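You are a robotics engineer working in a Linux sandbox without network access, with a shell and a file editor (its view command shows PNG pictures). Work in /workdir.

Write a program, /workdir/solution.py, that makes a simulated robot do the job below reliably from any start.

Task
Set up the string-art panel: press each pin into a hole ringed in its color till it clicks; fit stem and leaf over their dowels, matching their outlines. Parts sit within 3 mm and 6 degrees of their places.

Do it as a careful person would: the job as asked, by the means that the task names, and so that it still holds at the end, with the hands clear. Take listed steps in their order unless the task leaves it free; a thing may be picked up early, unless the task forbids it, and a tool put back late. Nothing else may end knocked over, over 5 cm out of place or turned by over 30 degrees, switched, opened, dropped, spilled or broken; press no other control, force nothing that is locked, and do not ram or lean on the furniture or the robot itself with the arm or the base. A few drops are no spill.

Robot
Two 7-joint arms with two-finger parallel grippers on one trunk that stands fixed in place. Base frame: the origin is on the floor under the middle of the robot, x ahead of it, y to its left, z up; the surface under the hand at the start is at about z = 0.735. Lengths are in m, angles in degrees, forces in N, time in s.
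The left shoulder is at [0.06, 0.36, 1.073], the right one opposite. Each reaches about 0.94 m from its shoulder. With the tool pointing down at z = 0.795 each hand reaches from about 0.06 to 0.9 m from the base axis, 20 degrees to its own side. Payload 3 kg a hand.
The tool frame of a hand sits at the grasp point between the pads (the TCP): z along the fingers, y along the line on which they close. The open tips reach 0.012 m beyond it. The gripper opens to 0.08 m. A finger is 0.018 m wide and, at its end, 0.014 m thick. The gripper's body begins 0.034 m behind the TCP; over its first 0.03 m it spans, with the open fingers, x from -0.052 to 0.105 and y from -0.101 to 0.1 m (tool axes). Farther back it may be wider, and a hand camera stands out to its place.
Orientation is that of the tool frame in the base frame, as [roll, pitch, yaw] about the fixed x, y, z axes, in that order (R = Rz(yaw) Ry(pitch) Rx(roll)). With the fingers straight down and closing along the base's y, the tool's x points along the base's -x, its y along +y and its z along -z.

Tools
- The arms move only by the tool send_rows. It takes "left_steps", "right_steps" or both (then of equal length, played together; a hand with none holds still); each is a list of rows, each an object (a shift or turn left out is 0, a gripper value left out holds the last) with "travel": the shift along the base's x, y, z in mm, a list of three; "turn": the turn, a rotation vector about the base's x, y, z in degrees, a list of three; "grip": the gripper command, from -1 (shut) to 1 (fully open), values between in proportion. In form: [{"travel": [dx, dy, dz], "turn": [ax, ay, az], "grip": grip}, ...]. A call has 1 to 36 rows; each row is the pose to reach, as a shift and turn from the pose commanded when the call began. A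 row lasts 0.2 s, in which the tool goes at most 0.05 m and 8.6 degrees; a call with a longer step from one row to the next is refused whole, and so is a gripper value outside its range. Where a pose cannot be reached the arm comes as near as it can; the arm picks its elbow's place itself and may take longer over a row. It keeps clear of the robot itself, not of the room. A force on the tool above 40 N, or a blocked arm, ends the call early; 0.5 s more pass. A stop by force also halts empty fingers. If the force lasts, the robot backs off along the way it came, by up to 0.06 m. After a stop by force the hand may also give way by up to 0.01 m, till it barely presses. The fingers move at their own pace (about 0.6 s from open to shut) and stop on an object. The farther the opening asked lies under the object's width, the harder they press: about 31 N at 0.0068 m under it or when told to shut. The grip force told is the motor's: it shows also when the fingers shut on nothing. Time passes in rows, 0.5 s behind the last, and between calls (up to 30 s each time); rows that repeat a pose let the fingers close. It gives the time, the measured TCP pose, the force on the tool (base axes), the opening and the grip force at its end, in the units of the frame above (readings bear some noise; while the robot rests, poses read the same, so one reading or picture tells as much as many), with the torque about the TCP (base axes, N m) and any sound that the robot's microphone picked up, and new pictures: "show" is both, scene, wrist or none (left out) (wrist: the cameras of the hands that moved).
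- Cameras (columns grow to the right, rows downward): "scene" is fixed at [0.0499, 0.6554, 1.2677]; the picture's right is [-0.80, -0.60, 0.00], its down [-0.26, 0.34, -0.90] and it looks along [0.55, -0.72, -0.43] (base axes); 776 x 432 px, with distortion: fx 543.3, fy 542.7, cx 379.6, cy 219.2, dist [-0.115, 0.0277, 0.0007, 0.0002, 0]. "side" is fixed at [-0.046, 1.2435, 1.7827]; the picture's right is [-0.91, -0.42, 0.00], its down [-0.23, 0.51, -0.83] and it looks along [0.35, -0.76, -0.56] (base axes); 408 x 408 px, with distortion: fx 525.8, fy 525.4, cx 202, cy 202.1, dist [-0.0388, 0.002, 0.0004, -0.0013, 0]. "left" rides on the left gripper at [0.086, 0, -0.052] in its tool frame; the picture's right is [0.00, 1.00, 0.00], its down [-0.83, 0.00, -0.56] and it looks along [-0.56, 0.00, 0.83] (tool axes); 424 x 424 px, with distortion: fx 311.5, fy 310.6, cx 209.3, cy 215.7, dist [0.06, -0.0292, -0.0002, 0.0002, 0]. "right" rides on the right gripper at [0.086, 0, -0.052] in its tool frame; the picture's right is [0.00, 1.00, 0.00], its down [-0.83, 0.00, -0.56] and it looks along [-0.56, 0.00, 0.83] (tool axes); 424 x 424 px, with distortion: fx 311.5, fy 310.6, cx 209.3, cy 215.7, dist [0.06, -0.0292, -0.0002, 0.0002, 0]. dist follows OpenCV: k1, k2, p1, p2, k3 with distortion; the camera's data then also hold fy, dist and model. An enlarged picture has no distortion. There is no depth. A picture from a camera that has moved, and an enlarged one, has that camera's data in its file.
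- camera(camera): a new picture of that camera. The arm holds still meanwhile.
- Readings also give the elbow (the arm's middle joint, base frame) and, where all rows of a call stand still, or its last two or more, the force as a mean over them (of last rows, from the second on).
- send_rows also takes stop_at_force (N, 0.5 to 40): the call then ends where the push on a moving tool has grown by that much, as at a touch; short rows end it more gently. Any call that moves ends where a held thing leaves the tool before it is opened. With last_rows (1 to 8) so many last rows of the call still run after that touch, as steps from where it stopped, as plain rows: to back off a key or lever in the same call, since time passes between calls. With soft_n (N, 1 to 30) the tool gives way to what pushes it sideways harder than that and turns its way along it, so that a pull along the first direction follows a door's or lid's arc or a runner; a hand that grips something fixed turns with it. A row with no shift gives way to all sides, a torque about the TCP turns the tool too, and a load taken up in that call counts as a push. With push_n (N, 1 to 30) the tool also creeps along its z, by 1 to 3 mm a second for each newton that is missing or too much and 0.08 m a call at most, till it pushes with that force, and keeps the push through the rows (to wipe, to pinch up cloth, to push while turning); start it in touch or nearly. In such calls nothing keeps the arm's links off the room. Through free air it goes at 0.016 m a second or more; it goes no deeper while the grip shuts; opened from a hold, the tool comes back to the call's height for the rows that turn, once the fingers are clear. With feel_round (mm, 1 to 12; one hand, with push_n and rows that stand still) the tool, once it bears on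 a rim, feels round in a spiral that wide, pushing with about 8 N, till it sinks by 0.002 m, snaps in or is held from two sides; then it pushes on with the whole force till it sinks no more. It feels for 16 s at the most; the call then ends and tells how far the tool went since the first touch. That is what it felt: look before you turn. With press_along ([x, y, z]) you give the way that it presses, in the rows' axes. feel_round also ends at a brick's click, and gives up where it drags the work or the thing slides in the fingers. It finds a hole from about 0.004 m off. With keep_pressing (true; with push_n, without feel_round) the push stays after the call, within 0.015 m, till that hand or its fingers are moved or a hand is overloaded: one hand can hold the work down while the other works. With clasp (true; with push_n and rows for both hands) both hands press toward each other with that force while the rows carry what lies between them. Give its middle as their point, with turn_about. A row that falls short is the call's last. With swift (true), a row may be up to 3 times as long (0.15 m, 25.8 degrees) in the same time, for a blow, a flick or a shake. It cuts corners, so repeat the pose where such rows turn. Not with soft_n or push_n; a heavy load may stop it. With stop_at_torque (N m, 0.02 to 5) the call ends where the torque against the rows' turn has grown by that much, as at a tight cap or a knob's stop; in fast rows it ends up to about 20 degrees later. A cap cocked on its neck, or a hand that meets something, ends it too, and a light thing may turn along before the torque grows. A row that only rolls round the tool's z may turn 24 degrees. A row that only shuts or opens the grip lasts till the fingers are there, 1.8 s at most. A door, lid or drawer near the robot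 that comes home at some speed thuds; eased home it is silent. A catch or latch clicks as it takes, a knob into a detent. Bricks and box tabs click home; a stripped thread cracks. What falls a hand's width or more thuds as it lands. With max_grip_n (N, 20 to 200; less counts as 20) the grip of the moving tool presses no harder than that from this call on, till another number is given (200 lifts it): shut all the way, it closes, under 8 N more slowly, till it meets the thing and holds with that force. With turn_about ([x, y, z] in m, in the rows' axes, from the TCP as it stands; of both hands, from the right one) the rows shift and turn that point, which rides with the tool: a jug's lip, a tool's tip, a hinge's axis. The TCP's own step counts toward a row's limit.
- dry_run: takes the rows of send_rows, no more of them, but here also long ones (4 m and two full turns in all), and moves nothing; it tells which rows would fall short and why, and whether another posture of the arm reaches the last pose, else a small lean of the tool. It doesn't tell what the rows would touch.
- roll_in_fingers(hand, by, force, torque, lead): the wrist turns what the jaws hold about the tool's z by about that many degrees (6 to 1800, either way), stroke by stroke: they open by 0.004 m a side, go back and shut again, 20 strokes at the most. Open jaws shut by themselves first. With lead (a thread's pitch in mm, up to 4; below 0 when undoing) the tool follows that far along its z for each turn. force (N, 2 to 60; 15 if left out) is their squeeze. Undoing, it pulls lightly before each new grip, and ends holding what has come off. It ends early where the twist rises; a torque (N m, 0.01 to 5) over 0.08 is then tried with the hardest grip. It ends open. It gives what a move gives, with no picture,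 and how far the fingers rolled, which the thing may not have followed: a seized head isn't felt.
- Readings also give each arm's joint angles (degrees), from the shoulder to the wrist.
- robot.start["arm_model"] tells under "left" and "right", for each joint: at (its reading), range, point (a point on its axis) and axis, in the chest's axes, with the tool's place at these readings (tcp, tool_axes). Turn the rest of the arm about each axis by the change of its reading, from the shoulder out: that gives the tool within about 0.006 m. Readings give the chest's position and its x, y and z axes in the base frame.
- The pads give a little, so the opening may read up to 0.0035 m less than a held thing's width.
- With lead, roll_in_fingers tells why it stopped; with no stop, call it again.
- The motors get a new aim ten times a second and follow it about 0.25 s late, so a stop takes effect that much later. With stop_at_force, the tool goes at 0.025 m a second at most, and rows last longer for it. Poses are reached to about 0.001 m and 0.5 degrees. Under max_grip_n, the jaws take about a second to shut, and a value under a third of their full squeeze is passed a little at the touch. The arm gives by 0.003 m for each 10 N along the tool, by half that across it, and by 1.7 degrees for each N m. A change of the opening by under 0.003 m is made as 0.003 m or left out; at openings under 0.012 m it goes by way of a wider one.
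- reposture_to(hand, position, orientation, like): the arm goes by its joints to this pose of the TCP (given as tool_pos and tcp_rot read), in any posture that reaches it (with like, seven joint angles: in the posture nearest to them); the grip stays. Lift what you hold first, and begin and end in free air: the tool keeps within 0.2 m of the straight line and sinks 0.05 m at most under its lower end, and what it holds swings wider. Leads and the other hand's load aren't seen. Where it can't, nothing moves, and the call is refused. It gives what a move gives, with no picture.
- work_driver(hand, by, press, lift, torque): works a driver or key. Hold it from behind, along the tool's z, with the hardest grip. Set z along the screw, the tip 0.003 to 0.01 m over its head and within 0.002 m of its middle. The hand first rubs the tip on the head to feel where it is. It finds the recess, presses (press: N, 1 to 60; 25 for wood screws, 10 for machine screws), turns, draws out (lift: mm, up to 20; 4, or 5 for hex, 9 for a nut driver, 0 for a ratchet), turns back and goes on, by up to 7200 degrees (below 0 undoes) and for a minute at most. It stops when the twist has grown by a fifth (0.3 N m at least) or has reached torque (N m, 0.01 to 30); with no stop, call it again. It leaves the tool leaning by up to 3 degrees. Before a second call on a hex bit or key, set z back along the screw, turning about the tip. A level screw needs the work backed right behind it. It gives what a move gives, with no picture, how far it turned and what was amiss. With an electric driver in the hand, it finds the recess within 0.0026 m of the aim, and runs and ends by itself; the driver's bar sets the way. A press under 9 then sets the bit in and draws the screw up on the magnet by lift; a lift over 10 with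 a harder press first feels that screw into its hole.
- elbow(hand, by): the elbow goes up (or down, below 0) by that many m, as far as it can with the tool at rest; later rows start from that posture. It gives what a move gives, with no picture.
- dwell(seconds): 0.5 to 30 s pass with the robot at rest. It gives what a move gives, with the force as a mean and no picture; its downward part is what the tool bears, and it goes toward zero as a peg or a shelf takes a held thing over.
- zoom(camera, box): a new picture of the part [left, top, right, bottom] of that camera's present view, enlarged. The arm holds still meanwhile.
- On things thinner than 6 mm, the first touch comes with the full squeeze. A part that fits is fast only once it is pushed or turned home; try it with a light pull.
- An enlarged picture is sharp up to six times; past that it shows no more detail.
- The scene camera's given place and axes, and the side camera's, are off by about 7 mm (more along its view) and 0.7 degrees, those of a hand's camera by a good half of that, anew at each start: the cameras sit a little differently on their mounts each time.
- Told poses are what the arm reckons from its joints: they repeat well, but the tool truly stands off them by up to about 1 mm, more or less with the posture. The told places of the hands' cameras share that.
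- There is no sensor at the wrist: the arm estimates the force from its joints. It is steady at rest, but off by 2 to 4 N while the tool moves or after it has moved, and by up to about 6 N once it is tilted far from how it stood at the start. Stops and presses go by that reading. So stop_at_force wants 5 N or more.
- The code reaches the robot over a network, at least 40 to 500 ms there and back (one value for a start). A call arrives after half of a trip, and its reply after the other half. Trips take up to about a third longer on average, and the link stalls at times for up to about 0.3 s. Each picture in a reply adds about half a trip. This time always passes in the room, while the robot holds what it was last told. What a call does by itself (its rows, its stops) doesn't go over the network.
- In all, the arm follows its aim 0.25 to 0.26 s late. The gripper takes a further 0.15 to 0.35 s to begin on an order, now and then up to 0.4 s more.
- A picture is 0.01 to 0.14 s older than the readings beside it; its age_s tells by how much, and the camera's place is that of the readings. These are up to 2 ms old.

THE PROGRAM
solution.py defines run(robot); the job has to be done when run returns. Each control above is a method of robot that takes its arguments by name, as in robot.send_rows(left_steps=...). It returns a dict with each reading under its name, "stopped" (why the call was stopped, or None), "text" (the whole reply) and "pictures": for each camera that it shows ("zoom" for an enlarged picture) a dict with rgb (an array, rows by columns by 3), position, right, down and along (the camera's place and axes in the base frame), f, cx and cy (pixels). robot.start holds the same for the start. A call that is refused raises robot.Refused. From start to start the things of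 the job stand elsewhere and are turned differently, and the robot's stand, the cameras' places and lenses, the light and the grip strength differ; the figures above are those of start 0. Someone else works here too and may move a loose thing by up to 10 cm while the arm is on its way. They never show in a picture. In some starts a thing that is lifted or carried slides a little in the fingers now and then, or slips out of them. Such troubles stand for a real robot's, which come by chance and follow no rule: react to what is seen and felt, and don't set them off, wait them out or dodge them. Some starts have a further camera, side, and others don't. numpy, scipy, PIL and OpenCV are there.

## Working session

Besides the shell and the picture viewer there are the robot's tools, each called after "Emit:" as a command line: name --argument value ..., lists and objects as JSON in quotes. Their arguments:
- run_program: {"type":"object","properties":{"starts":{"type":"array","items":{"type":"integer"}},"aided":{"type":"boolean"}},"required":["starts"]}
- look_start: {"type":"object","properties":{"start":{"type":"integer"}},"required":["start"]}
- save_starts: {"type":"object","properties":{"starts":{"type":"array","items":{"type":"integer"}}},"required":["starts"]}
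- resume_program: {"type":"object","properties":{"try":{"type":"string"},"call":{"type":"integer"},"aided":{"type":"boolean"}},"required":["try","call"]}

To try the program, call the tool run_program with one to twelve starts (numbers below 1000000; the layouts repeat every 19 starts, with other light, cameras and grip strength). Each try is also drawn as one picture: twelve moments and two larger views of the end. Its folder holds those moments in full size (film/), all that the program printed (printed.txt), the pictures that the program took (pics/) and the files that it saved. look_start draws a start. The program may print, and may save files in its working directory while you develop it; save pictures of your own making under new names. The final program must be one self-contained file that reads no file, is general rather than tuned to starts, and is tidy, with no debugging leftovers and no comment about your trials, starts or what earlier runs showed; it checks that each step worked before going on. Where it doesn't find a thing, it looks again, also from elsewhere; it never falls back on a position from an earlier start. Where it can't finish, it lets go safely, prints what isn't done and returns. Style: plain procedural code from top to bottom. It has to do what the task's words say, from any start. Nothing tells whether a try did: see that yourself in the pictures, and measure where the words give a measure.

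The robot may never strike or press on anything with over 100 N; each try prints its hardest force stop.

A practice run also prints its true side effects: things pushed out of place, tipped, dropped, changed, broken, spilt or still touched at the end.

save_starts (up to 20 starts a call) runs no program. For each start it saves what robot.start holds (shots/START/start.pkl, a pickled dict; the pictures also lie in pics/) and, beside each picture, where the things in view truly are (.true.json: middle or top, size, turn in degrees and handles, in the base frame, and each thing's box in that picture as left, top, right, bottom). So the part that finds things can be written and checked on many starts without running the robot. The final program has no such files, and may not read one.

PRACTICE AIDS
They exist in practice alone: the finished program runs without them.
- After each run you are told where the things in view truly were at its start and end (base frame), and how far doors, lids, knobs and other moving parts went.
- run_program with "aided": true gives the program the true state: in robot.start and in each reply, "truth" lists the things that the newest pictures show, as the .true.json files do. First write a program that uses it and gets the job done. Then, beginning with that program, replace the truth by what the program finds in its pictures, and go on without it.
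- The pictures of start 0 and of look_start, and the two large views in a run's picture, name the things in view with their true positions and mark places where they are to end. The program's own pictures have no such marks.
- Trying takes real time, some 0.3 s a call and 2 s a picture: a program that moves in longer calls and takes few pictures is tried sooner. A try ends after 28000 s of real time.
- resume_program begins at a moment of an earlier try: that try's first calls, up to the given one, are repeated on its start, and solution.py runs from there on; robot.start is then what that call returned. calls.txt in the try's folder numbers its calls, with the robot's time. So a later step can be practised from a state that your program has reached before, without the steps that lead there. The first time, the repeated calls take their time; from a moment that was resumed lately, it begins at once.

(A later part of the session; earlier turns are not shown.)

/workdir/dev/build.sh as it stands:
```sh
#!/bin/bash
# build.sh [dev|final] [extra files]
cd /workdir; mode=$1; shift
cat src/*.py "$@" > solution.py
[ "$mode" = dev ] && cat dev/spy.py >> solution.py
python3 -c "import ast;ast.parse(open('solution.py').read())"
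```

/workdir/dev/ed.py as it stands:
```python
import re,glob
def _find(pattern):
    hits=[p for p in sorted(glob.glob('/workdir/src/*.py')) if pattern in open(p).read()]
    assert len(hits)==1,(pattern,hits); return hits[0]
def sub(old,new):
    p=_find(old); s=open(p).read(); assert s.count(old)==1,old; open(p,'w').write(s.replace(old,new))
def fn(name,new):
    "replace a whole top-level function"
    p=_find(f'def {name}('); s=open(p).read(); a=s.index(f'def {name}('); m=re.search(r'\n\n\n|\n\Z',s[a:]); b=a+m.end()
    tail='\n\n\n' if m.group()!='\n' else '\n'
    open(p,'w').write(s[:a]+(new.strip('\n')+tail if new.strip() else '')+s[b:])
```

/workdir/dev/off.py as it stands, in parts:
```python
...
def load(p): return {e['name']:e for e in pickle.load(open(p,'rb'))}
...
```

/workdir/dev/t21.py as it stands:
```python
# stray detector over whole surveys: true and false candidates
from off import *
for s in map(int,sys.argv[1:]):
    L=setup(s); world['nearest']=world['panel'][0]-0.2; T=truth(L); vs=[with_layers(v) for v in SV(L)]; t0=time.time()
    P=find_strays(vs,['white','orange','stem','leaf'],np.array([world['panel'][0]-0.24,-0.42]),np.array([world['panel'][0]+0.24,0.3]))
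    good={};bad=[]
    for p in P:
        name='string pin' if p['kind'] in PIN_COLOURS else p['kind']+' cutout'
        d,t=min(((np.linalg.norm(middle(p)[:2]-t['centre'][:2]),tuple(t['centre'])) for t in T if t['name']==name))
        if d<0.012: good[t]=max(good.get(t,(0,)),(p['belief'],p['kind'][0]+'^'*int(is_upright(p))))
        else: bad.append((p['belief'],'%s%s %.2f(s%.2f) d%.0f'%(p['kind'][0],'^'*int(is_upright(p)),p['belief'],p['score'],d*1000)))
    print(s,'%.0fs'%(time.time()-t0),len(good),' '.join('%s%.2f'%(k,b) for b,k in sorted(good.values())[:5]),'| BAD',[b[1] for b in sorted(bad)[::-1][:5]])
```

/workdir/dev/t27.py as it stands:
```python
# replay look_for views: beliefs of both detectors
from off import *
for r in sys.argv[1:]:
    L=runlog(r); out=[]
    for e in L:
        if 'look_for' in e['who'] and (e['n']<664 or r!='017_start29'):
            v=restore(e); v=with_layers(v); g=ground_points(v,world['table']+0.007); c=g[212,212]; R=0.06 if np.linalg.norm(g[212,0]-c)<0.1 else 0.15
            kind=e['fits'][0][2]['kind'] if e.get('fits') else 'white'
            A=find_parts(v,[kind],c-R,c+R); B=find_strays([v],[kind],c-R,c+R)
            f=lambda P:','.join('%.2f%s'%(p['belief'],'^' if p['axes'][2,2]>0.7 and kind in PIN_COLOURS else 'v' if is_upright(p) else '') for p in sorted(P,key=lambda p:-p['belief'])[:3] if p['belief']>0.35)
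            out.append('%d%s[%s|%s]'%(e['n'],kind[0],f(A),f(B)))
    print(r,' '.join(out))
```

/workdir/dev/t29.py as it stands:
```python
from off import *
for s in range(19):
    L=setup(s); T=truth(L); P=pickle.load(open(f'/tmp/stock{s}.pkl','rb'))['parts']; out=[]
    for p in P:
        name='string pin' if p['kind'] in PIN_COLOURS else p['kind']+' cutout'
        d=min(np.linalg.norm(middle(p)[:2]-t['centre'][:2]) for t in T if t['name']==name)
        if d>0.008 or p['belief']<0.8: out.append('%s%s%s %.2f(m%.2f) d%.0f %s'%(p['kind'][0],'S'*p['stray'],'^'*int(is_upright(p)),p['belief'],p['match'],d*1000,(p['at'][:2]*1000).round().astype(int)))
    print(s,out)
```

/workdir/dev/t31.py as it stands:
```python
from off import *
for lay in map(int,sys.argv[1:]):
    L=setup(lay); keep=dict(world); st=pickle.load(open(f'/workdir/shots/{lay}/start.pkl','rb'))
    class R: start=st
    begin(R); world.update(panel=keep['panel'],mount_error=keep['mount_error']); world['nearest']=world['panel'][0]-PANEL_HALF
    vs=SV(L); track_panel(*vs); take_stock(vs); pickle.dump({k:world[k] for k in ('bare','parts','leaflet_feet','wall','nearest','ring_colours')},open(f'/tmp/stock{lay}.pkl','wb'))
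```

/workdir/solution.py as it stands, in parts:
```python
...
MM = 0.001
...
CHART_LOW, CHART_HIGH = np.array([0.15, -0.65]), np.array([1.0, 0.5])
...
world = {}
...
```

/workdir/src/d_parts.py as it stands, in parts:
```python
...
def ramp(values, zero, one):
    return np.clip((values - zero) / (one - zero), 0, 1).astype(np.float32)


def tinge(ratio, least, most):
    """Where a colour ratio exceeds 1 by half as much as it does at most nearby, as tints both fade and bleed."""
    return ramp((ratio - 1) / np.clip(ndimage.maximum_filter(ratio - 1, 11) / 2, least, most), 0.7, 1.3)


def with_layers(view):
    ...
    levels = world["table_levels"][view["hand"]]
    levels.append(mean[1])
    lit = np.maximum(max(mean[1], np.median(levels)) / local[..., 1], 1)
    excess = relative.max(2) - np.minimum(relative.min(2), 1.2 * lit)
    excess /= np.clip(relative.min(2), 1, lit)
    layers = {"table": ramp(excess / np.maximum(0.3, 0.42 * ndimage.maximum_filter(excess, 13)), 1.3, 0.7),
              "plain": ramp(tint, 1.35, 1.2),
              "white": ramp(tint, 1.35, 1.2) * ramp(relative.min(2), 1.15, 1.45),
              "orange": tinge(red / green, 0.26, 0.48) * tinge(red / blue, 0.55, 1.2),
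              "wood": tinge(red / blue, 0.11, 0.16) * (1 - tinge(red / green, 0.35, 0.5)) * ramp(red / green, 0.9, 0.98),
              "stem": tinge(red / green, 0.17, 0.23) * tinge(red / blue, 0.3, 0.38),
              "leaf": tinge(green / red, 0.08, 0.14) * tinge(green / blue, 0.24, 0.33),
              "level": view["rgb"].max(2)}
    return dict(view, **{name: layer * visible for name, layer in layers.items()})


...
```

View /tmp/a.png

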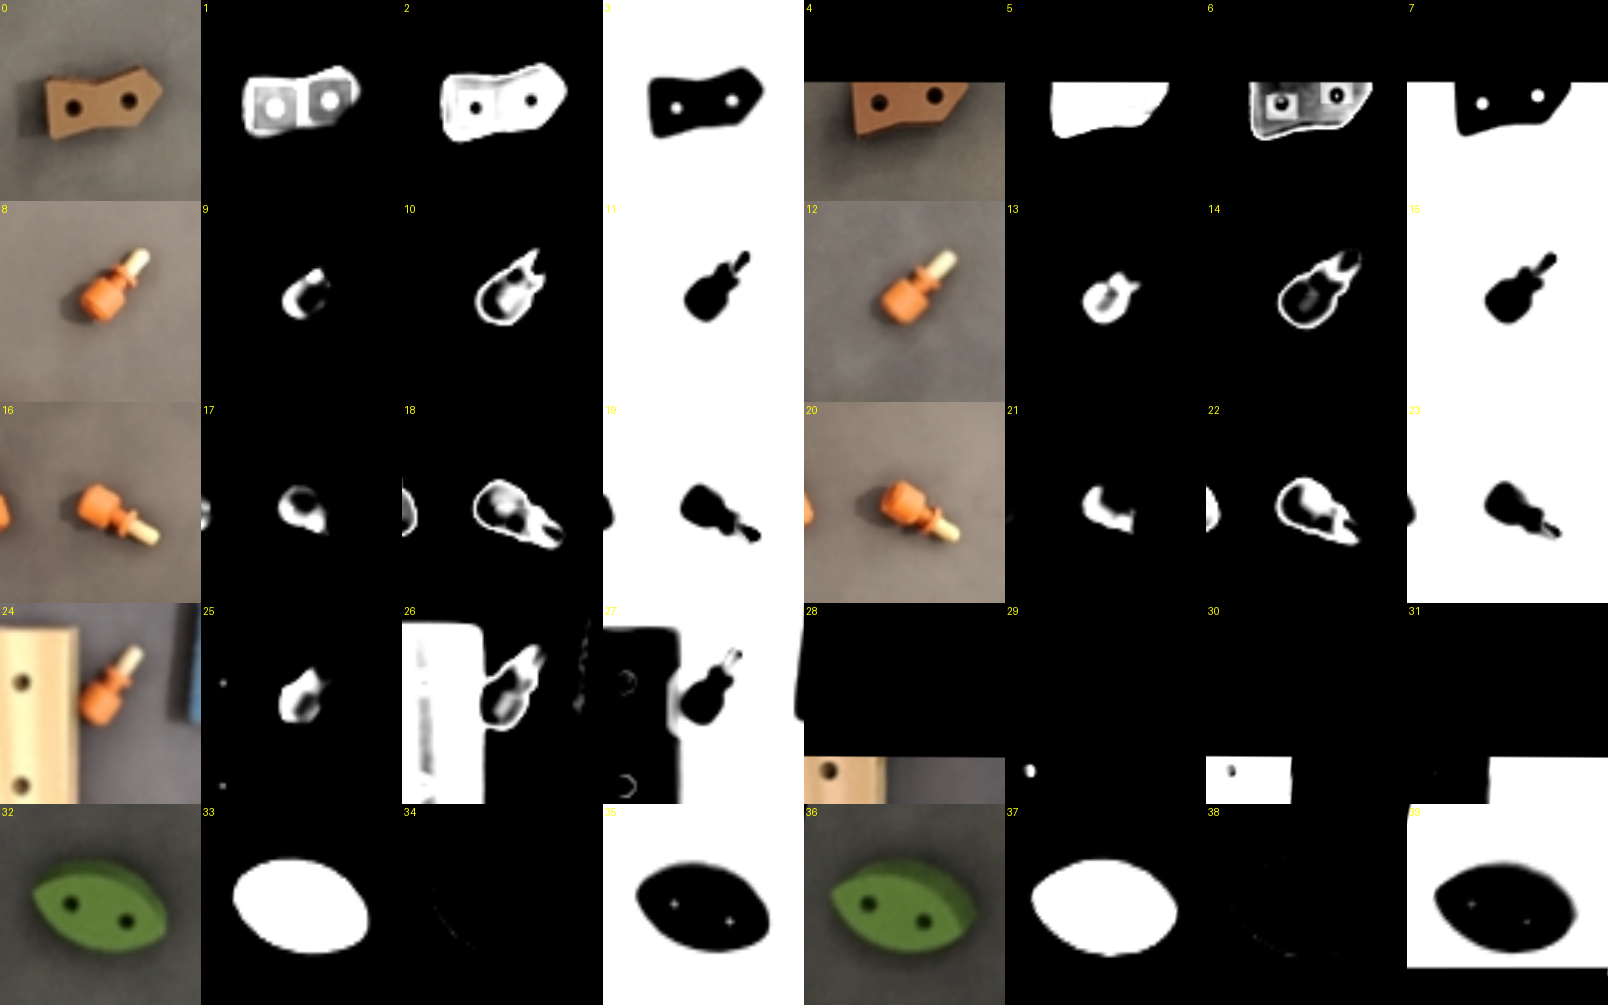

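```bash
cd /workdir/dev; python3 - <<'E'
from ed import *
sub('''              "orange": tinge(red / green, 0.26, 0.48) * tinge(red / blue, 0.55, 1.2),
              "wood": tinge(red / blue, 0.11, 0.16) * (1 - tinge(red / green, 0.35, 0.5)) * ramp(red / green, 0.9, 0.98),
              "stem": tinge(red / green, 0.17, 0.23) * tinge(red / blue, 0.3, 0.38),
              "leaf": tinge(green / red, 0.08, 0.14) * tinge(green / blue, 0.24, 0.33),
''','''              "orange": tinge(red, green, 0.25) * ramp(red / blue, 1.35, 1.65),
              "wood": (1 - tinge(red, green, 0.33)) * ramp(red / blue, 1.06, 1.17) * ramp(red / green, 0.87, 0.95),
              "stem": tinge(red, green, 0.17) * ramp(red / blue, 1.2, 1.42),
              "leaf": tinge(green, red, 0.08) * ramp(green / blue, 1.15, 1.35),
''')
fn('tinge','''def tinge(strong, weak, share):
    """Where one colour exceeds another by a share, without the fringe into which blur spreads that."""
    core = ramp((strong - weak) / np.maximum(ndimage.maximum_filter(strong - weak, 11), 0.01), 0.3, 0.5)
    return core * ramp((strong / weak - 1) / share, 0.7, 1.3)
''')
E
export OMP_NUM_THREADS=1 OPENBLAS_NUM_THREADS=1; (python3 t31.py 0 1 2 3 4 5 6 7 8 9 & python3 t31.py 10 11 12 13 14 15 16 17 18; wait); python3 t29.py; (python3 t27.py 017_start29 017_start33 > /tmp/o1 2>&1 & python3 t21.py 0 9 14 15 >/tmp/o2 2>&1; wait); cat /tmp/o1 /tmp/o2
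```

```text
0 []
1 []
2 ['o 0.79(m0.97) d0 [736  16]']
3 ['o 0.79(m0.90) d0 [ 408 -118]']
4 []
5 []
6 []
7 []
8 []
9 ['o 0.58(m0.66) d3 [626  43]', 'o 0.50(m0.60) d56 [577 192]', 'o^ 0.45(m0.71) d7 [609  41]']
10 []
11 []
12 []
13 []
14 ['l 0.75(m0.85) d1 [ 799 -373]', 'o 0.72(m0.91) d2 [820  31]']
15 ['w 0.65(m0.69) d24 [593 125]']
16 []
17 []
18 []
017_start29 43w[0.99,0.99|0.71] 67w[|] 68o[0.99,0.98,0.96|0.84,0.81,0.74] 119w[|] 120o[0.98|0.81,0.55v,0.49] 131o[0.97|0.81] 133o[0.93|0.76,0.62] 188w[0.94|0.72] 238o[0.97,0.97|0.75,0.71] 272w[1.00|0.79] 324w[1.00|0.74,0.67] 340w[1.00,1.00|0.80] 377o[0.68|0.59] 378o[0.96|0.76,0.72] 393o[0.99|0.87,0.86] 395o[0.99,0.99,0.99|0.73,0.68] 448o[0.97|0.73] 461o[0.82|0.66] 509w[0.92|0.74,0.67] 524w[0.91|0.77,0.68] 575w[|] 576w[0.97|0.72,0.49^,0.40] 578w[0.93|0.72,0.55] 599w[|0.82v] 600w[|0.81v,0.38] 624w[|] 625w[|0.68v,0.44v,0.40v] 627w[|] 628w[|0.59v,0.44,0.37^] 630w[|] 631w[|0.71v,0.39v,0.36] 654w[|] 655w[|0.69v,0.42v,0.38v] 657w[|] 658w[|0.55v,0.45] 660w[|] 661w[|0.69v,0.39v]
017_start33 44w[0.96|0.69] 83o[0.92|0.63,0.62] 132o[0.96|0.75] 168w[0.99|0.73,0.72] 215w[1.00|0.71,0.57] 252o[0.87|0.72,0.56] 267o[0.91|0.76,0.62] 269o[0.92|0.75,0.56] 306w[0.95,0.95|0.70,0.59] 319w[0.93,0.93|0.70] 331o[0.87,0.60|0.69,0.36^] 348o[0.95|0.78,0.74] 400o[1.00|0.68] 415o[0.92,0.92|0.75] 431o[0.98,0.98|0.69] 468w[0.84|0.72,0.68] 483w[0.94|0.69] 519w[|] 520w[0.93|0.79,0.52,0.39v] 522w[0.90|0.73,0.57] 561s[0.93|0.92,0.91,0.89] 592l[0.99|0.95,0.92,0.87]
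0 55s 12 o^0.53 o0.69 w0.72 w0.73 w0.75 | BAD ['w^ 0.48(s0.34) d89', 'w^ 0.44(s0.38) d237', 'w 0.42(s0.36) d148', 'w^ 0.42(s0.25) d126', 'w^ 0.41(s0.31) d98']
9 58s 12 o0.48 w0.69 o0.72 w0.73 w0.76 | BAD ['w^ 0.55(s0.36) d21', 'w^ 0.47(s0.37) d149', 'w^ 0.43(s0.30) d46', 'w^ 0.42(s0.34) d58', 'w 0.39(s0.35) d139']
14 56s 11 o0.52 o0.68 w0.69 o0.74 o0.75 | BAD ['w^ 0.53(s0.43) d45', 'w^ 0.51(s0.40) d71', 'w^ 0.43(s0.28) d112', 'w 0.40(s0.29) d137', 'w^ 0.39(s0.35) d63']
15 54s 12 w0.32 w^0.58 w0.75 o0.75 o0.78 | BAD ['w^ 0.57(s0.43) d61', 'w^ 0.56(s0.45) d40', 'o^ 0.53(s0.33) d258', 'w 0.40(s0.32) d452', 's 0.37(s0.29) d534']
```

```bash
cd /workdir; ls dev; cat dev/resume*.py 2>/dev/null | head -60
```

```text
base0.py
build.sh
cal0.pkl
cal1.pkl
cal10.pkl
cal11.pkl
cal12.pkl
cal13.pkl
cal14.pkl
cal15.pkl
cal16.pkl
cal17.pkl
cal18.pkl
cal2.pkl
cal3.pkl
cal4.pkl
cal5.pkl
cal6.pkl
cal7.pkl
cal8.pkl
cal9.pkl
ed.py
ev.sh
fake.py
fk.sh
kin.py
mont.py
n.sh
off.py
pr.py
show.py
spy.py
st.py
t1.py
t10.py
t11.py
t12.py
t13.py
t14.py
t15.py
t16.py
t17.py
t18.py
t19.py
t2.py
t20.py
t21.py
t22.py
t23.py
t24.py
t25.py
t26.py
t27.py
t28.py
t29.py
t3.py
t30.py
t31.py
t4.py
t5.py
t6.py
t7.py
t8.py
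t9.py
util.py
x1.py
x2.py
```

```bash
cd /workdir; cat > dev/resume.sh <<'E'
#!/bin/bash
# resume.sh run zoomcall : build a solution that goes on from a logged zoom call
cd /workdir; dev/build.sh dev
cat >> solution.py <<F

def get_ready(robot, height):
    L=pickle.load(open('/workdir/runs/$1/log.pkl','rb')); e=[e for e in L if e['n']==$2][0]
    reply=world['reply']; world.update(pickle.loads(e['world'])); world['reply']=reply
    b=[x for x in L if x['n']<=$2 and x.get('bare') is not None][-1]['bare']
    world['bare']=np.unpackbits(b)[:world['bare'].size].reshape(world['bare'].shape)>0
    $3
F
E
chmod +x dev/resume.sh; dev/resume.sh 017_start29 599 pass
```

```text
(no output)
```

Emit:
resume_program --try "017_start29" --call 599 --aided true

```text
start 29: the program crashed; ended at 1048 s after 0 calls; force stops 0; side effects: none; picture: runs/018_start29/film.png
truly, at the start (base frame, m): string-art panel middle [0.668, -0.14, 0.749], turned -90.0 degrees; stem cutout middle [0.73, -0.313, 0.741], turned -31.0 degrees; leaf cutout middle [0.644, -0.319, 0.741], turned 129.0 degrees; string pin middle [0.513, -0.162, 0.741], turned 154.0 degrees; string pin middle [0.573, -0.298, 0.741], turned -85.0 degrees; string pin middle [0.5, -0.066, 0.741], turned -131.0 degrees; string pin middle [0.485, 0.077, 0.741], turned -173.0 degrees; string pin middle [0.817, 0.044, 0.741], turned -140.0 degrees; string pin middle [0.529, 0.021, 0.741], turned -142.0 degrees; string pin middle [0.531, -0.213, 0.741], turned -56.0 degrees; string pin middle [0.675, -0.014, 0.741], turned -124.0 degrees; string pin middle [0.81, -0.16, 0.741], turned -123.0 degrees; string pin middle [0.803, -0.248, 0.741], turned -67.0 degrees; floss pack middle [0.653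, 0.152, 0.743], turned 7.0 degrees; nail tin middle [0.558, 0.15, 0.743], turned -6.0 degrees; kit box inner wall middle [0.658, 0.231, 0.736], turned to -0.0 degrees (shut 90.0, open 0.0)
truly, at the end (base frame, m): string-art panel middle [0.67, -0.14, 0.749], turned -89.0 degrees; stem cutout middle [0.73, -0.313, 0.741], turned -32.0 degrees; leaf cutout middle [0.644, -0.319, 0.741], turned 129.0 degrees; string pin middle [0.642, -0.217, 0.759], turned 51.0 degrees; string pin middle [0.641, -0.118, 0.769], turned 7.0 degrees; string pin middle [0.695, -0.164, 0.759], turned -131.0 degrees; string pin middle [0.675, -0.202, 0.758], turned 49.0 degrees; string pin middle [0.674, -0.079, 0.757], turned -131.0 degrees; string pin middle [0.588, -0.118, 0.758], turned -140.0 degrees; string pin middle [0.589, -0.165, 0.758], turned 39.0 degrees; string pin middle [0.609, -0.203, 0.757], turned -133.0 degrees; string pin middle [0.608, -0.079, 0.758], turned -129.0 degrees; string pin middle [0.695, -0.117, 0.757], turned 24.0 degrees; pin holder middle [0.648, 0.04, 0.745], turned -90.0 degrees; floss pack middle [0.653, 0.152, 0.743], turned 7.0 degrees; kit box left side middle [0.555, 0.393, 0.736], turned to -0.0 degrees (shut 90.0, open 0.0)
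truly, parts that move: kit box inner wall turns from 90 (shut) to 0 (open) degrees: -0 at the start, -0 to -0 on the way, -0 at the end; kit box left side turns from 90 (shut) to 0 (open) degrees: -0 at the start, -0 to -0 on the way, -0 at the end; kit box left back ear turns from 90 (shut) to 0 (open) degrees: 0 at the start, 0 to 0 on the way, 0 at the end; kit box left front ear turns from 90 (shut) to 0 (open) degrees: -0 at the start, -0 to -0 on the way, -0 at the end; kit box wall top turns from 90 (shut) to 0 (open) degrees: -0 at the start, -0 to -0 on the way, -0 at the end
Traceback (most recent call last):
  File "solution.py", line 1631, in run
    try: dev_run(Spy(robot))
         ~~~~~~~^^^^^^^^^^^^
  File "solution.py", line 1582, in run
    begin(robot)
    ~~~~~^^^^^^^
  File "solution.py", line 1038, in begin
    view = make_view(hand, robot.start["pictures"][hand], opening(hand))
                           ~~~~~~~~~~~~~~~~~~~~~~~^^^^^^
KeyError: 'left'
```

```bash
cd /workdir; cat > dev/resume.sh <<'E'
#!/bin/bash
# resume.sh run zoomcall : build a solution that goes on from a logged zoom call
cd /workdir; dev/build.sh dev
cat >> solution.py <<F

def get_ready(robot, height): pass
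def begin(robot):
    L=pickle.load(open('/workdir/runs/$1/log.pkl','rb')); e=[e for e in L if e['n']==$2][0]
    world.update(pickle.loads(e['world'])); world['reply']=robot.dwell(seconds=0.5); world['sounds']=[]
    b=[x for x in L if x['n']<=$2 and x.get('bare') is not None][-1]['bare']
    size=np.round((CHART_HIGH - CHART_LOW) / MM).astype(int) + 1
    world['bare']=np.unpackbits(b)[:size.prod()].reshape(size)>0
    $3
F
E
dev/resume.sh 017_start29 599 pass
```

```text
(no output)
```

Emit:
resume_program --try "017_start29" --call 599 --aided true

```text
start 29: the program ran to its end; ended at 1269 s after 126 calls; force stops 0; side effects: none; picture: runs/019_start29/film.png
truly, at the start (base frame, m): string-art panel middle [0.668, -0.14, 0.749], turned -90.0 degrees; stem cutout middle [0.73, -0.313, 0.741], turned -31.0 degrees; leaf cutout middle [0.644, -0.319, 0.741], turned 129.0 degrees; string pin middle [0.513, -0.162, 0.741], turned 154.0 degrees; string pin middle [0.573, -0.298, 0.741], turned -85.0 degrees; string pin middle [0.5, -0.066, 0.741], turned -131.0 degrees; string pin middle [0.485, 0.077, 0.741], turned -173.0 degrees; string pin middle [0.817, 0.044, 0.741], turned -140.0 degrees; string pin middle [0.529, 0.021, 0.741], turned -142.0 degrees; string pin middle [0.531, -0.213, 0.741], turned -56.0 degrees; string pin middle [0.675, -0.014, 0.741], turned -124.0 degrees; string pin middle [0.81, -0.16, 0.741], turned -123.0 degrees; string pin middle [0.803, -0.248, 0.741], turned -67.0 degrees; floss pack middle [0.653, 0.152, 0.743], turned 7.0 degrees; nail tin middle [0.558, 0.15, 0.743], turned -6.0 degrees; kit box inner wall middle [0.658, 0.231, 0.736], turned to -0.0 degrees (shut 90.0, open 0.0)
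truly, at the end (base frame, m): string-art panel middle [0.674, -0.142, 0.749], turned -88.0 degrees; stem cutout middle [0.74, -0.138, 0.759], turned -88.0 degrees; leaf cutout middle [0.746, -0.189, 0.759], turned -63.0 degrees; string pin middle [0.649, -0.219, 0.759], turned 53.0 degrees; string pin middle [0.643, -0.067, 0.757], turned -10.0 degrees; string pin middle [0.7, -0.164, 0.759], turned -129.0 degrees; string pin middle [0.681, -0.203, 0.758], turned 50.0 degrees; string pin middle [0.676, -0.08, 0.757], turned -129.0 degrees; string pin middle [0.592, -0.122, 0.758], turned -139.0 degrees; string pin middle [0.594, -0.169, 0.758], turned 40.0 degrees; string pin middle [0.616, -0.206, 0.757], turned -131.0 degrees; string pin middle [0.611, -0.083, 0.758], turned -127.0 degrees; string pin middle [0.698, -0.118, 0.757], turned 26.0 degrees; kit box left side middle [0.555, 0.393, 0.736], turned to -0.0 degrees (shut 90.0, open 0.0); kit box left back ear middle [0.555, 0.496, 0.736], turned to 0.0 degrees (shut 90.0, open 0.0); kit box left front ear middle [0.555, 0.291, 0.736], turned to -0.0 degrees (shut 90.0, open 0.0)
truly, parts that move: kit box inner wall turns from 90 (shut) to 0 (open) degrees: -0 at the start, -0 to -0 on the way, -0 at the end; kit box left side turns from 90 (shut) to 0 (open) degrees: -0 at the start, -0 to -0 on the way, -0 at the end; kit box left back ear turns from 90 (shut) to 0 (open) degrees: 0 at the start, 0 to 0 on the way, 0 at the end; kit box left front ear turns from 90 (shut) to 0 (open) degrees: -0 at the start, -0 to -0 on the way, -0 at the end; kit box wall top turns from 90 (shut) to 0 (open) degrees: -0 at the start, -0 to -0 on the way, -0 at the end
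The panel is set up.
```

```bash
cd /workdir; dev/build.sh dev
```

```text
(no output)
```

Emit:
run_program --starts '[21,22,23,25,27,28,34,37]' --aided true

```text
start 21: the program ran to its end; ended at 1341 s after 647 calls; force stops 0; side effects: none; picture: runs/020_start21/film.png
truly, at the start (base frame, m): string-art panel middle [0.618, -0.14, 0.749], turned -90.0 degrees; stem cutout middle [0.513, -0.291, 0.741], turned -116.0 degrees; leaf cutout middle [0.714, -0.345, 0.741], turned -10.0 degrees; string pin middle [0.746, 0.014, 0.741], turned 41.0 degrees; string pin middle [0.471, -0.122, 0.741], turned -131.0 degrees; string pin middle [0.47, 0.08, 0.741], turned -67.0 degrees; string pin middle [0.44, 0.151, 0.741], turned 80.0 degrees; string pin middle [0.454, -0.038, 0.741], turned -67.0 degrees; string pin middle [0.686, 0.094, 0.741], turned -109.0 degrees; string pin middle [0.452, 0.014, 0.741], turned -151.0 degrees; string pin middle [0.733, 0.072, 0.741], turned 104.0 degrees; string pin middle [0.758, -0.166, 0.741], turned -84.0 degrees; string pin middle [0.449, -0.244, 0.741], turned -129.0 degrees; pumpkin plaque middle [0.704, 0.151, 0.743], turned -10.0 degrees; floss pack middle [0.603, 0.152, 0.743], turned 7.0 degrees; kit box inner wall middle [0.608, 0.231, 0.736], turned to -0.0 degrees (shut 90.0, open 0.0)
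truly, at the end (base frame, m): string-art panel middle [0.618, -0.139, 0.749], turned -90.0 degrees; stem cutout middle [0.685, -0.138, 0.759], turned -91.0 degrees; leaf cutout middle [0.688, -0.19, 0.759], turned 115.0 degrees; string pin middle [0.537, -0.162, 0.758], turned 62.0 degrees; string pin middle [0.591, -0.063, 0.758], turned -119.0 degrees; string pin middle [0.643, -0.163, 0.757], turned 35.0 degrees; string pin middle [0.623, -0.2, 0.758], turned 60.0 degrees; string pin middle [0.557, -0.077, 0.758], turned 84.0 degrees; string pin middle [0.537, -0.115, 0.757], turned -123.0 degrees; string pin middle [0.59, -0.215, 0.758], turned -151.0 degrees; string pin middle [0.557, -0.2, 0.758], turned 55.0 degrees; string pin middle [0.623, -0.077, 0.758], turned -129.0 degrees; string pin middle [0.643, -0.116, 0.758], turned -119.0 degrees; kit box left side middle [0.505, 0.393, 0.736], turned to -0.0 degrees (shut 90.0, open 0.0); kit box left back ear middle [0.505, 0.496, 0.736], turned to 0.0 degrees (shut 90.0, open 0.0); kit box left front ear middle [0.505, 0.291, 0.736], turned to -0.0 degrees (shut 90.0, open 0.0)
truly, parts that move: kit box inner wall turns from 90 (shut) to 0 (open) degrees: -0 at the start, -0 to -0 on the way, -0 at the end; kit box left side turns from 90 (shut) to 0 (open) degrees: -0 at the start, -0 to -0 on the way, -0 at the end; kit box left back ear turns from 90 (shut) to 0 (open) degrees: 0 at the start, 0 to 0 on the way, 0 at the end; kit box left front ear turns from 90 (shut) to 0 (open) degrees: -0 at the start, -0 to -0 on the way, -0 at the end
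Setback: the white part has slipped out of the fingers
Setback: the orange part has slipped out of the fingers
The panel is set up.

start 22: the program ran to its end; ended at 1681 s after 1008 calls; force stops 0; side effects: none; picture: runs/020_start22/film.png
truly, at the start (base frame, m): string-art panel middle [0.562, -0.224, 0.749], turned -89.0 degrees; stem cutout middle [0.55, -0.427, 0.741], turned 46.0 degrees; leaf cutout middle [0.707, -0.074, 0.741], turned 81.0 degrees; string pin middle [0.752, 0.025, 0.741], turned -137.0 degrees; string pin middle [0.702, -0.167, 0.741], turned 147.0 degrees; string pin middle [0.394, -0.295, 0.741], turned -107.0 degrees; string pin middle [0.691, 0.002, 0.741], turned -57.0 degrees; string pin middle [0.405, -0.239, 0.741], turned 111.0 degrees; string pin middle [0.381, 0.082, 0.741], turned -158.0 degrees; string pin middle [0.401, -0.111, 0.741], turned -170.0 degrees; string pin middle [0.4, -0.023, 0.741], turned -59.0 degrees; string pin middle [0.536, 0.056, 0.741], turned -102.0 degrees; string pin middle [0.666, -0.051, 0.741], turned 7.0 degrees; nail tin middle [0.458, 0.1, 0.743], turned -6.0 degrees; floss pack middle [0.553, 0.102, 0.743], turned 7.0 degrees; pin holder middle [0.551, -0.019, 0.745], turned -89.0 degrees
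truly, at the end (base frame, m): string-art panel middle [0.563, -0.224, 0.749], turned -89.0 degrees; stem cutout middle [0.63, -0.222, 0.759], turned -89.0 degrees; leaf cutout middle [0.665, -0.379, 0.741], turned 82.0 degrees; string pin middle [0.567, -0.162, 0.758], turned -158.0 degrees; string pin middle [0.588, -0.2, 0.758], turned 111.0 degrees; string pin middle [0.589, -0.247, 0.758], turned -118.0 degrees; string pin middle [0.504, -0.287, 0.758], turned -6.0 degrees; string pin middle [0.537, -0.3, 0.758], turned 62.0 degrees; string pin middle [0.481, -0.202, 0.758], turned 61.0 degrees; string pin middle [0.483, -0.249, 0.758], turned 62.0 degrees; string pin middle [0.57, -0.285, 0.758], turned 35.0 degrees; string pin middle [0.501, -0.164, 0.757], turned -141.0 degrees; string pin middle [0.533, -0.148, 0.758], turned 164.0 degrees; kit box left back ear middle [0.455, 0.446, 0.736], turned to 0.0 degrees (shut 90.0, open 0.0); kit box left side middle [0.455, 0.343, 0.736], turned to -0.0 degrees (shut 90.0, open 0.0); kit box back wall middle [0.558, 0.446, 0.736], turned to -0.0 degrees (shut 90.0, open 0.0)
truly, parts that move: kit box left back ear turns from 90 (shut) to 0 (open) degrees: 0 at the start, 0 to 0 on the way, 0 at the end; kit box left side turns from 90 (shut) to 0 (open) degrees: -0 at the start, -0 to -0 on the way, -0 at the end; kit box back wall turns from 90 (shut) to 0 (open) degrees: -0 at the start, -0 to -0 on the way, -0 at the end; kit box left front ear turns from 90 (shut) to 0 (open) degrees: -0 at the start, -0 to -0 on the way, -0 at the end; kit box inner wall turns from 90 (shut) to 0 (open) degrees: -0 at the start, -0 to -0 on the way, -0 at the end; kit box right front ear turns from 90 (shut) to 0 (open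) degrees: -0 at the start, -0 to -0 on the way, -0 at the end
Setback: the white part doesn't show under the hand
Not done: the leaf is not fitted

start 23: the program ran to its end; ended at 1085 s after 594 calls; force stops 0; side effects: none; picture: runs/020_start23/film.png
truly, at the start (base frame, m): string-art panel middle [0.568, -0.09, 0.749], turned -90.0 degrees; stem cutout middle [0.412, -0.092, 0.741], turned -53.0 degrees; leaf cutout middle [0.665, -0.29, 0.741], turned 157.0 degrees; string pin middle [0.691, 0.128, 0.741], turned 106.0 degrees; string pin middle [0.415, -0.16, 0.741], turned -135.0 degrees; string pin middle [0.395, 0.085, 0.741], turned 54.0 degrees; string pin middle [0.718, -0.006, 0.741], turned -63.0 degrees; string pin middle [0.394, 0.034, 0.741], turned -153.0 degrees; string pin middle [0.532, 0.16, 0.742], turned 31.0 degrees; string pin middle [0.399, 0.151, 0.741], turned -147.0 degrees; string pin middle [0.711, 0.046, 0.741], turned 39.0 degrees; string pin middle [0.716, -0.116, 0.741], turned -131.0 degrees; floss pack middle [0.553, 0.202, 0.743], turned 7.0 degrees; pumpkin plaque middle [0.654, 0.201, 0.743], turned -10.0 degrees; kit box inner wall middle [0.558, 0.281, 0.736], turned to -0.0 degrees (shut 90.0, open 0.0); kit box wall top middle [0.558, 0.31, 0.736], turned to -0.0 degrees (shut 90.0, open 0.0)
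truly, at the end (base frame, m): string-art panel middle [0.57, -0.09, 0.749], turned -90.0 degrees; stem cutout middle [0.637, -0.088, 0.759], turned -90.0 degrees; leaf cutout middle [0.64, -0.139, 0.759], turned -65.0 degrees; string pin middle [0.489, -0.114, 0.758], turned 39.0 degrees; string pin middle [0.542, -0.014, 0.757], turned 25.0 degrees; string pin middle [0.543, -0.166, 0.757], turned -160.0 degrees; string pin middle [0.51, -0.152, 0.759], turned 56.0 degrees; string pin middle [0.596, -0.113, 0.757], turned 40.0 degrees; string pin middle [0.595, -0.066, 0.758], turned -119.0 degrees; string pin middle [0.509, -0.029, 0.758], turned 42.0 degrees; string pin middle [0.576, -0.151, 0.758], turned -141.0 degrees; string pin middle [0.575, -0.028, 0.758], turned 40.0 degrees; string pin middle [0.489, -0.067, 0.758], turned -54.0 degrees; kit box left side middle [0.455, 0.443, 0.736], turned to -0.0 degrees (shut 90.0, open 0.0); kit box left front ear middle [0.455, 0.341, 0.736], turned to -0.0 degrees (shut 90.0, open 0.0); kit box middle [0.558, 0.443, 0.736], turned 0.0 degrees
truly, parts that move: kit box inner wall turns from 90 (shut) to 0 (open) degrees: -0 at the start, -0 to -0 on the way, -0 at the end; kit box wall top turns from 90 (shut) to 0 (open) degrees: -0 at the start, -0 to -0 on the way, -0 at the end; kit box left side turns from 90 (shut) to 0 (open) degrees: -0 at the start, -0 to -0 on the way, -0 at the end; kit box left front ear turns from 90 (shut) to 0 (open) degrees: -0 at the start, -0 to -0 on the way, -0 at the end; kit box front wall turns from 90 (shut) to 0 (open) degrees: -0 at the start, -0 to -0 on the way, -0 at the end
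Setback: the white part doesn't show under the hand
The panel is set up.

start 25: the program ran to its end; ended at 1067 s after 634 calls; force stops 0; side effects: none; picture: runs/020_start25/film.png
truly, at the start (base frame, m): string-art panel middle [0.508, -0.1, 0.749], turned -93.0 degrees; stem cutout middle [0.356, -0.273, 0.741], turned -88.0 degrees; leaf cutout middle [0.532, -0.282, 0.741], turned -23.0 degrees; string pin middle [0.485, 0.153, 0.741], turned -63.0 degrees; string pin middle [0.405, 0.148, 0.741], turned -136.0 degrees; string pin middle [0.36, -0.132, 0.741], turned 105.0 degrees; string pin middle [0.337, 0.162, 0.741], turned -171.0 degrees; string pin middle [0.65, -0.179, 0.741], turned 164.0 degrees; string pin middle [0.367, 0.072, 0.741], turned 172.0 degrees; string pin middle [0.67, 0.012, 0.741], turned -139.0 degrees; string pin middle [0.348, 0.017, 0.741], turned 155.0 degrees; string pin middle [0.625, -0.281, 0.741], turned -42.0 degrees; string pin middle [0.333, -0.07, 0.741], turned 172.0 degrees; kit box inner wall middle [0.508, 0.281, 0.736], turned to -0.0 degrees (shut 90.0, open 0.0); floss pack middle [0.503, 0.202, 0.743], turned 7.0 degrees; kit box wall top middle [0.508, 0.31, 0.736], turned to -0.0 degrees (shut 90.0, open 0.0)
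truly, at the end (base frame, m): string-art panel middle [0.51, -0.099, 0.749], turned -92.0 degrees; stem cutout middle [0.577, -0.102, 0.759], turned -93.0 degrees; leaf cutout middle [0.579, -0.152, 0.759], turned -67.0 degrees; string pin middle [0.452, -0.035, 0.758], turned 39.0 degrees; string pin middle [0.43, -0.072, 0.758], turned -127.0 degrees; string pin middle [0.479, -0.174, 0.757], turned 49.0 degrees; string pin middle [0.537, -0.077, 0.758], turned 49.0 degrees; string pin middle [0.428, -0.119, 0.758], turned -141.0 degrees; string pin middle [0.486, -0.022, 0.758], turned 172.0 degrees; string pin middle [0.518, -0.038, 0.758], turned -119.0 degrees; string pin middle [0.447, -0.158, 0.758], turned -141.0 degrees; string pin middle [0.535, -0.124, 0.758], turned 33.0 degrees; string pin middle [0.513, -0.161, 0.758], turned 54.0 degrees; kit box middle [0.508, 0.443, 0.736], turned 0.0 degrees; kit box left side middle [0.405, 0.443, 0.736], turned to -0.0 degrees (shut 90.0, open 0.0); kit box front wall middle [0.508, 0.34, 0.736], turned to -0.0 degrees (shut 90.0, open 0.0)
truly, parts that move: kit box inner wall turns from 90 (shut) to 0 (open) degrees: -0 at the start, -0 to -0 on the way, -0 at the end; kit box wall top turns from 90 (shut) to 0 (open) degrees: -0 at the start, -0 to -0 on the way, -0 at the end; kit box left side turns from 90 (shut) to 0 (open) degrees: -0 at the start, -0 to -0 on the way, -0 at the end; kit box front wall turns from 90 (shut) to 0 (open) degrees: -0 at the start, -0 to -0 on the way, -0 at the end; kit box right front ear turns from 90 (shut) to 0 (open) degrees: -0 at the start, -0 to -0 on the way, -0 at the end; kit box left front ear turns from 90 (shut) to 0 (open) degrees: -0 at the start, -0 to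 -0 on the way, -0 at the end
Setback: the white part has slipped out of the fingers
Setback: the stem part has slipped out of the fingers
The panel is set up.

start 27: the program ran to its end; ended at 1055 s after 654 calls; force stops 0; side effects: none; picture: runs/020_start27/film.png
truly, at the start (base frame, m): string-art panel middle [0.568, -0.09, 0.749], turned -90.0 degrees; stem cutout middle [0.673, -0.275, 0.741], turned -137.0 degrees; leaf cutout middle [0.498, -0.298, 0.741], turned 34.0 degrees; string pin middle [0.727, -0.052, 0.741], turned 107.0 degrees; string pin middle [0.437, -0.067, 0.741], turned -179.0 degrees; string pin middle [0.405, 0.002, 0.741], turned -134.0 degrees; string pin middle [0.431, 0.152, 0.741], turned 131.0 degrees; string pin middle [0.757, 0.085, 0.741], turned -60.0 degrees; string pin middle [0.391, 0.079, 0.741], turned -81.0 degrees; string pin middle [0.392, -0.037, 0.741], turned 133.0 degrees; string pin middle [0.701, -0.174, 0.741], turned 116.0 degrees; string pin middle [0.432, -0.242, 0.741], turned 67.0 degrees; string pin middle [0.383, 0.129, 0.741], turned -69.0 degrees; nail tin middle [0.458, 0.2, 0.743], turned -6.0 degrees; floss pack middle [0.553, 0.202, 0.743], turned 7.0 degrees; pin holder middle [0.548, 0.09, 0.745], turned -90.0 degrees
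truly, at the end (base frame, m): string-art panel middle [0.568, -0.089, 0.749], turned -90.0 degrees; stem cutout middle [0.635, -0.088, 0.759], turned -90.0 degrees; leaf cutout middle [0.638, -0.138, 0.759], turned -65.0 degrees; string pin middle [0.507, -0.027, 0.758], turned 58.0 degrees; string pin middle [0.508, -0.15, 0.758], turned 68.0 degrees; string pin middle [0.594, -0.112, 0.757], turned -116.0 degrees; string pin middle [0.487, -0.065, 0.758], turned 61.0 degrees; string pin middle [0.573, -0.027, 0.758], turned -125.0 degrees; string pin middle [0.54, -0.013, 0.758], turned 40.0 degrees; string pin middle [0.487, -0.112, 0.758], turned 62.0 degrees; string pin middle [0.573, -0.15, 0.758], turned -142.0 degrees; string pin middle [0.541, -0.165, 0.758], turned 61.0 degrees; string pin middle [0.594, -0.065, 0.758], turned 39.0 degrees; kit box left side middle [0.455, 0.443, 0.736], turned to -0.0 degrees (shut 90.0, open 0.0); kit box left front ear middle [0.455, 0.341, 0.736], turned to -0.0 degrees (shut 90.0, open 0.0); kit box middle [0.558, 0.443, 0.736], turned 0.0 degrees
truly, parts that move: kit box left side turns from 90 (shut) to 0 (open) degrees: -0 at the start, -0 to -0 on the way, -0 at the end; kit box left front ear turns from 90 (shut) to 0 (open) degrees: -0 at the start, -0 to -0 on the way, -0 at the end; kit box inner wall turns from 90 (shut) to 0 (open) degrees: -0 at the start, -0 to -0 on the way, -0 at the end
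Setback: the white part has slipped out of the fingers
Setback: no white part lies near [0.52 0.14]
Setback: the leaf part doesn't show under the hand
The panel is set up.

start 28: the program ran to its end; ended at 1482 s after 911 calls; force stops 0; side effects: none; picture: runs/020_start28/film.png
truly, at the start (base frame, m): string-art panel middle [0.568, -0.09, 0.749], turned -90.0 degrees; stem cutout middle [0.467, -0.264, 0.741], turned 84.0 degrees; leaf cutout middle [0.413, -0.339, 0.741], turned 27.0 degrees; string pin middle [0.398, -0.117, 0.741], turned 75.0 degrees; string pin middle [0.418, -0.185, 0.741], turned -120.0 degrees; string pin middle [0.616, 0.041, 0.741], turned -139.0 degrees; string pin middle [0.393, -0.013, 0.741], turned 168.0 degrees; string pin middle [0.713, -0.113, 0.741], turned -41.0 degrees; string pin middle [0.441, 0.076, 0.741], turned 48.0 degrees; string pin middle [0.524, 0.154, 0.741], turned 146.0 degrees; string pin middle [0.705, 0.025, 0.741], turned -49.0 degrees; string pin middle [0.397, 0.036, 0.741], turned -57.0 degrees; string pin middle [0.393, 0.136, 0.741], turned -4.0 degrees; nail tin middle [0.458, 0.2, 0.743], turned -6.0 degrees; floss pack middle [0.553, 0.202, 0.743], turned 7.0 degrees; pin holder middle [0.548, 0.09, 0.745], turned -90.0 degrees
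truly, at the end (base frame, m): string-art panel middle [0.572, -0.086, 0.749], turned -89.0 degrees; stem cutout middle [0.638, -0.085, 0.759], turned -89.0 degrees; leaf cutout middle [0.643, -0.135, 0.759], turned 116.0 degrees; string pin middle [0.491, -0.11, 0.758], turned 62.0 degrees; string pin middle [0.577, -0.147, 0.758], turned -141.0 degrees; string pin middle [0.51, -0.025, 0.758], turned -95.0 degrees; string pin middle [0.597, -0.062, 0.758], turned 62.0 degrees; string pin middle [0.597, -0.109, 0.758], turned 28.0 degrees; string pin middle [0.512, -0.148, 0.758], turned 57.0 degrees; string pin middle [0.576, -0.024, 0.757], turned -168.0 degrees; string pin middle [0.668, -0.246, 0.742], turned -12.0 degrees; string pin middle [0.545, -0.162, 0.758], turned 24.0 degrees; string pin middle [0.49, -0.063, 0.758], turned 47.0 degrees; kit box left side middle [0.455, 0.443, 0.736], turned to -0.0 degrees (shut 90.0, open 0.0); kit box left front ear middle [0.455, 0.341, 0.736], turned to -0.0 degrees (shut 90.0, open 0.0); kit box middle [0.558, 0.443, 0.736], turned 0.0 degrees
truly, parts that move: kit box left side turns from 90 (shut) to 0 (open) degrees: -0 at the start, -0 to -0 on the way, -0 at the end; kit box left front ear turns from 90 (shut) to 0 (open) degrees: -0 at the start, -0 to -0 on the way, -0 at the end; kit box inner wall turns from 90 (shut) to 0 (open) degrees: -0 at the start, -0 to -0 on the way, -0 at the end
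Not done: 1 of the pins are not pressed home

start 34: the program ran to its end; ended at 1029 s after 602 calls; force stops 0; side effects: none; picture: runs/020_start34/film.png
truly, at the start (base frame, m): string-art panel middle [0.454, -0.106, 0.749], turned -87.0 degrees; stem cutout middle [0.487, -0.324, 0.741], turned 119.0 degrees; leaf cutout middle [0.636, -0.241, 0.741], turned 3.0 degrees; string pin middle [0.65, 0.072, 0.741], turned 57.0 degrees; string pin middle [0.621, 0.143, 0.741], turned 126.0 degrees; string pin middle [0.623, -0.02, 0.741], turned -90.0 degrees; string pin middle [0.353, 0.04, 0.741], turned -135.0 degrees; string pin middle [0.653, 0.116, 0.741], turned -93.0 degrees; string pin middle [0.576, 0.113, 0.759], turned 161.0 degrees; string pin middle [0.679, 0.161, 0.741], turned -176.0 degrees; string pin middle [0.645, -0.11, 0.741], turned -12.0 degrees; string pin middle [0.666, -0.159, 0.741], turned -35.0 degrees; string pin middle [0.484, 0.156, 0.741], turned -124.0 degrees; leaflet middle [0.826, -0.101, 0.868], turned -83.0 degrees; kit box inner wall middle [0.508, 0.281, 0.736], turned to -0.0 degrees (shut 90.0, open 0.0); kit box wall top middle [0.508, 0.31, 0.736], turned to -0.0 degrees (shut 90.0, open 0.0)
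truly, at the end (base frame, m): string-art panel middle [0.455, -0.103, 0.749], turned -87.0 degrees; stem cutout middle [0.522, -0.099, 0.759], turned -87.0 degrees; leaf cutout middle [0.528, -0.149, 0.759], turned -62.0 degrees; string pin middle [0.457, -0.041, 0.758], turned 39.0 degrees; string pin middle [0.464, -0.164, 0.758], turned -141.0 degrees; string pin middle [0.482, -0.125, 0.758], turned -153.0 degrees; string pin middle [0.373, -0.084, 0.758], turned -119.0 degrees; string pin middle [0.375, -0.131, 0.758], turned -118.0 degrees; string pin middle [0.423, -0.028, 0.758], turned 140.0 degrees; string pin middle [0.391, -0.045, 0.758], turned -154.0 degrees; string pin middle [0.398, -0.167, 0.758], turned -119.0 degrees; string pin middle [0.431, -0.18, 0.758], turned 21.0 degrees; string pin middle [0.479, -0.078, 0.758], turned -160.0 degrees; kit box middle [0.508, 0.443, 0.736], turned 0.0 degrees; kit box left side middle [0.405, 0.443, 0.736], turned to -0.0 degrees (shut 90.0, open 0.0); kit box front wall middle [0.508, 0.34, 0.736], turned to -0.0 degrees (shut 90.0, open 0.0)
truly, parts that move: kit box inner wall turns from 90 (shut) to 0 (open) degrees: -0 at the start, -0 to -0 on the way, -0 at the end; kit box wall top turns from 90 (shut) to 0 (open) degrees: -0 at the start, -0 to -0 on the way, -0 at the end; kit box left side turns from 90 (shut) to 0 (open) degrees: -0 at the start, -0 to -0 on the way, -0 at the end; kit box front wall turns from 90 (shut) to 0 (open) degrees: -0 at the start, -0 to -0 on the way, -0 at the end; kit box right front ear turns from 90 (shut) to 0 (open) degrees: -0 at the start, -0 to -0 on the way, -0 at the end; kit box left front ear turns from 90 (shut) to 0 (open) degrees: -0 at the start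, -0 to -0 on the way, -0 at the end
Setback: the white part has slipped out of the fingers
The panel is set up.

start 37: the program ran to its end; ended at 1169 s after 695 calls; force stops 0; side effects: none; picture: runs/020_start37/film.png
truly, at the start (base frame, m): string-art panel middle [0.677, -0.174, 0.749], turned -93.0 degrees; stem cutout middle [0.494, -0.254, 0.741], turned 23.0 degrees; leaf cutout middle [0.687, -0.416, 0.741], turned -2.0 degrees; string pin middle [0.5, -0.01, 0.741], turned -125.0 degrees; string pin middle [0.76, 0.007, 0.741], turned -58.0 degrees; string pin middle [0.535, 0.104, 0.741], turned -5.0 degrees; string pin middle [0.501, 0.048, 0.741], turned -175.0 degrees; string pin middle [0.681, 0.105, 0.741], turned -3.0 degrees; string pin middle [0.814, 0.03, 0.741], turned 166.0 degrees; string pin middle [0.82, 0.099, 0.741], turned 119.0 degrees; string pin middle [0.786, 0.088, 0.741], turned 109.0 degrees; string pin middle [0.814, -0.021, 0.741], turned -107.0 degrees; string pin middle [0.518, -0.101, 0.741], turned 150.0 degrees; floss pack middle [0.653, 0.152, 0.743], turned 7.0 degrees; pumpkin plaque middle [0.754, 0.151, 0.743], turned -10.0 degrees; kit box inner wall middle [0.658, 0.231, 0.736], turned to -0.0 degrees (shut 90.0, open 0.0)
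truly, at the end (base frame, m): string-art panel middle [0.676, -0.177, 0.749], turned -93.0 degrees; stem cutout middle [0.742, -0.18, 0.759], turned -92.0 degrees; leaf cutout middle [0.743, -0.231, 0.759], turned -68.0 degrees; string pin middle [0.644, -0.252, 0.758], turned -148.0 degrees; string pin middle [0.595, -0.15, 0.758], turned -126.0 degrees; string pin middle [0.7, -0.202, 0.758], turned 43.0 degrees; string pin middle [0.678, -0.239, 0.758], turned -136.0 degrees; string pin middle [0.683, -0.116, 0.758], turned 27.0 degrees; string pin middle [0.651, -0.1, 0.758], turned -141.0 degrees; string pin middle [0.617, -0.113, 0.758], turned 63.0 degrees; string pin middle [0.702, -0.155, 0.758], turned 63.0 degrees; string pin middle [0.593, -0.197, 0.758], turned -119.0 degrees; string pin middle [0.612, -0.236, 0.758], turned 61.0 degrees; kit box left side middle [0.555, 0.393, 0.736], turned to -0.0 degrees (shut 90.0, open 0.0); kit box left front ear middle [0.555, 0.291, 0.736], turned to -0.0 degrees (shut 90.0, open 0.0); kit box middle [0.658, 0.393, 0.736], turned 0.0 degrees
truly, parts that move: kit box inner wall turns from 90 (shut) to 0 (open) degrees: -0 at the start, -0 to -0 on the way, -0 at the end; kit box left side turns from 90 (shut) to 0 (open) degrees: -0 at the start, -0 to -0 on the way, -0 at the end; kit box left front ear turns from 90 (shut) to 0 (open) degrees: -0 at the start, -0 to -0 on the way, -0 at the end; kit box wall top turns from 90 (shut) to 0 (open) degrees: -0 at the start, -0 to -0 on the way, -0 at the end
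Setback: the white part doesn't show under the hand
The panel is set up.
```

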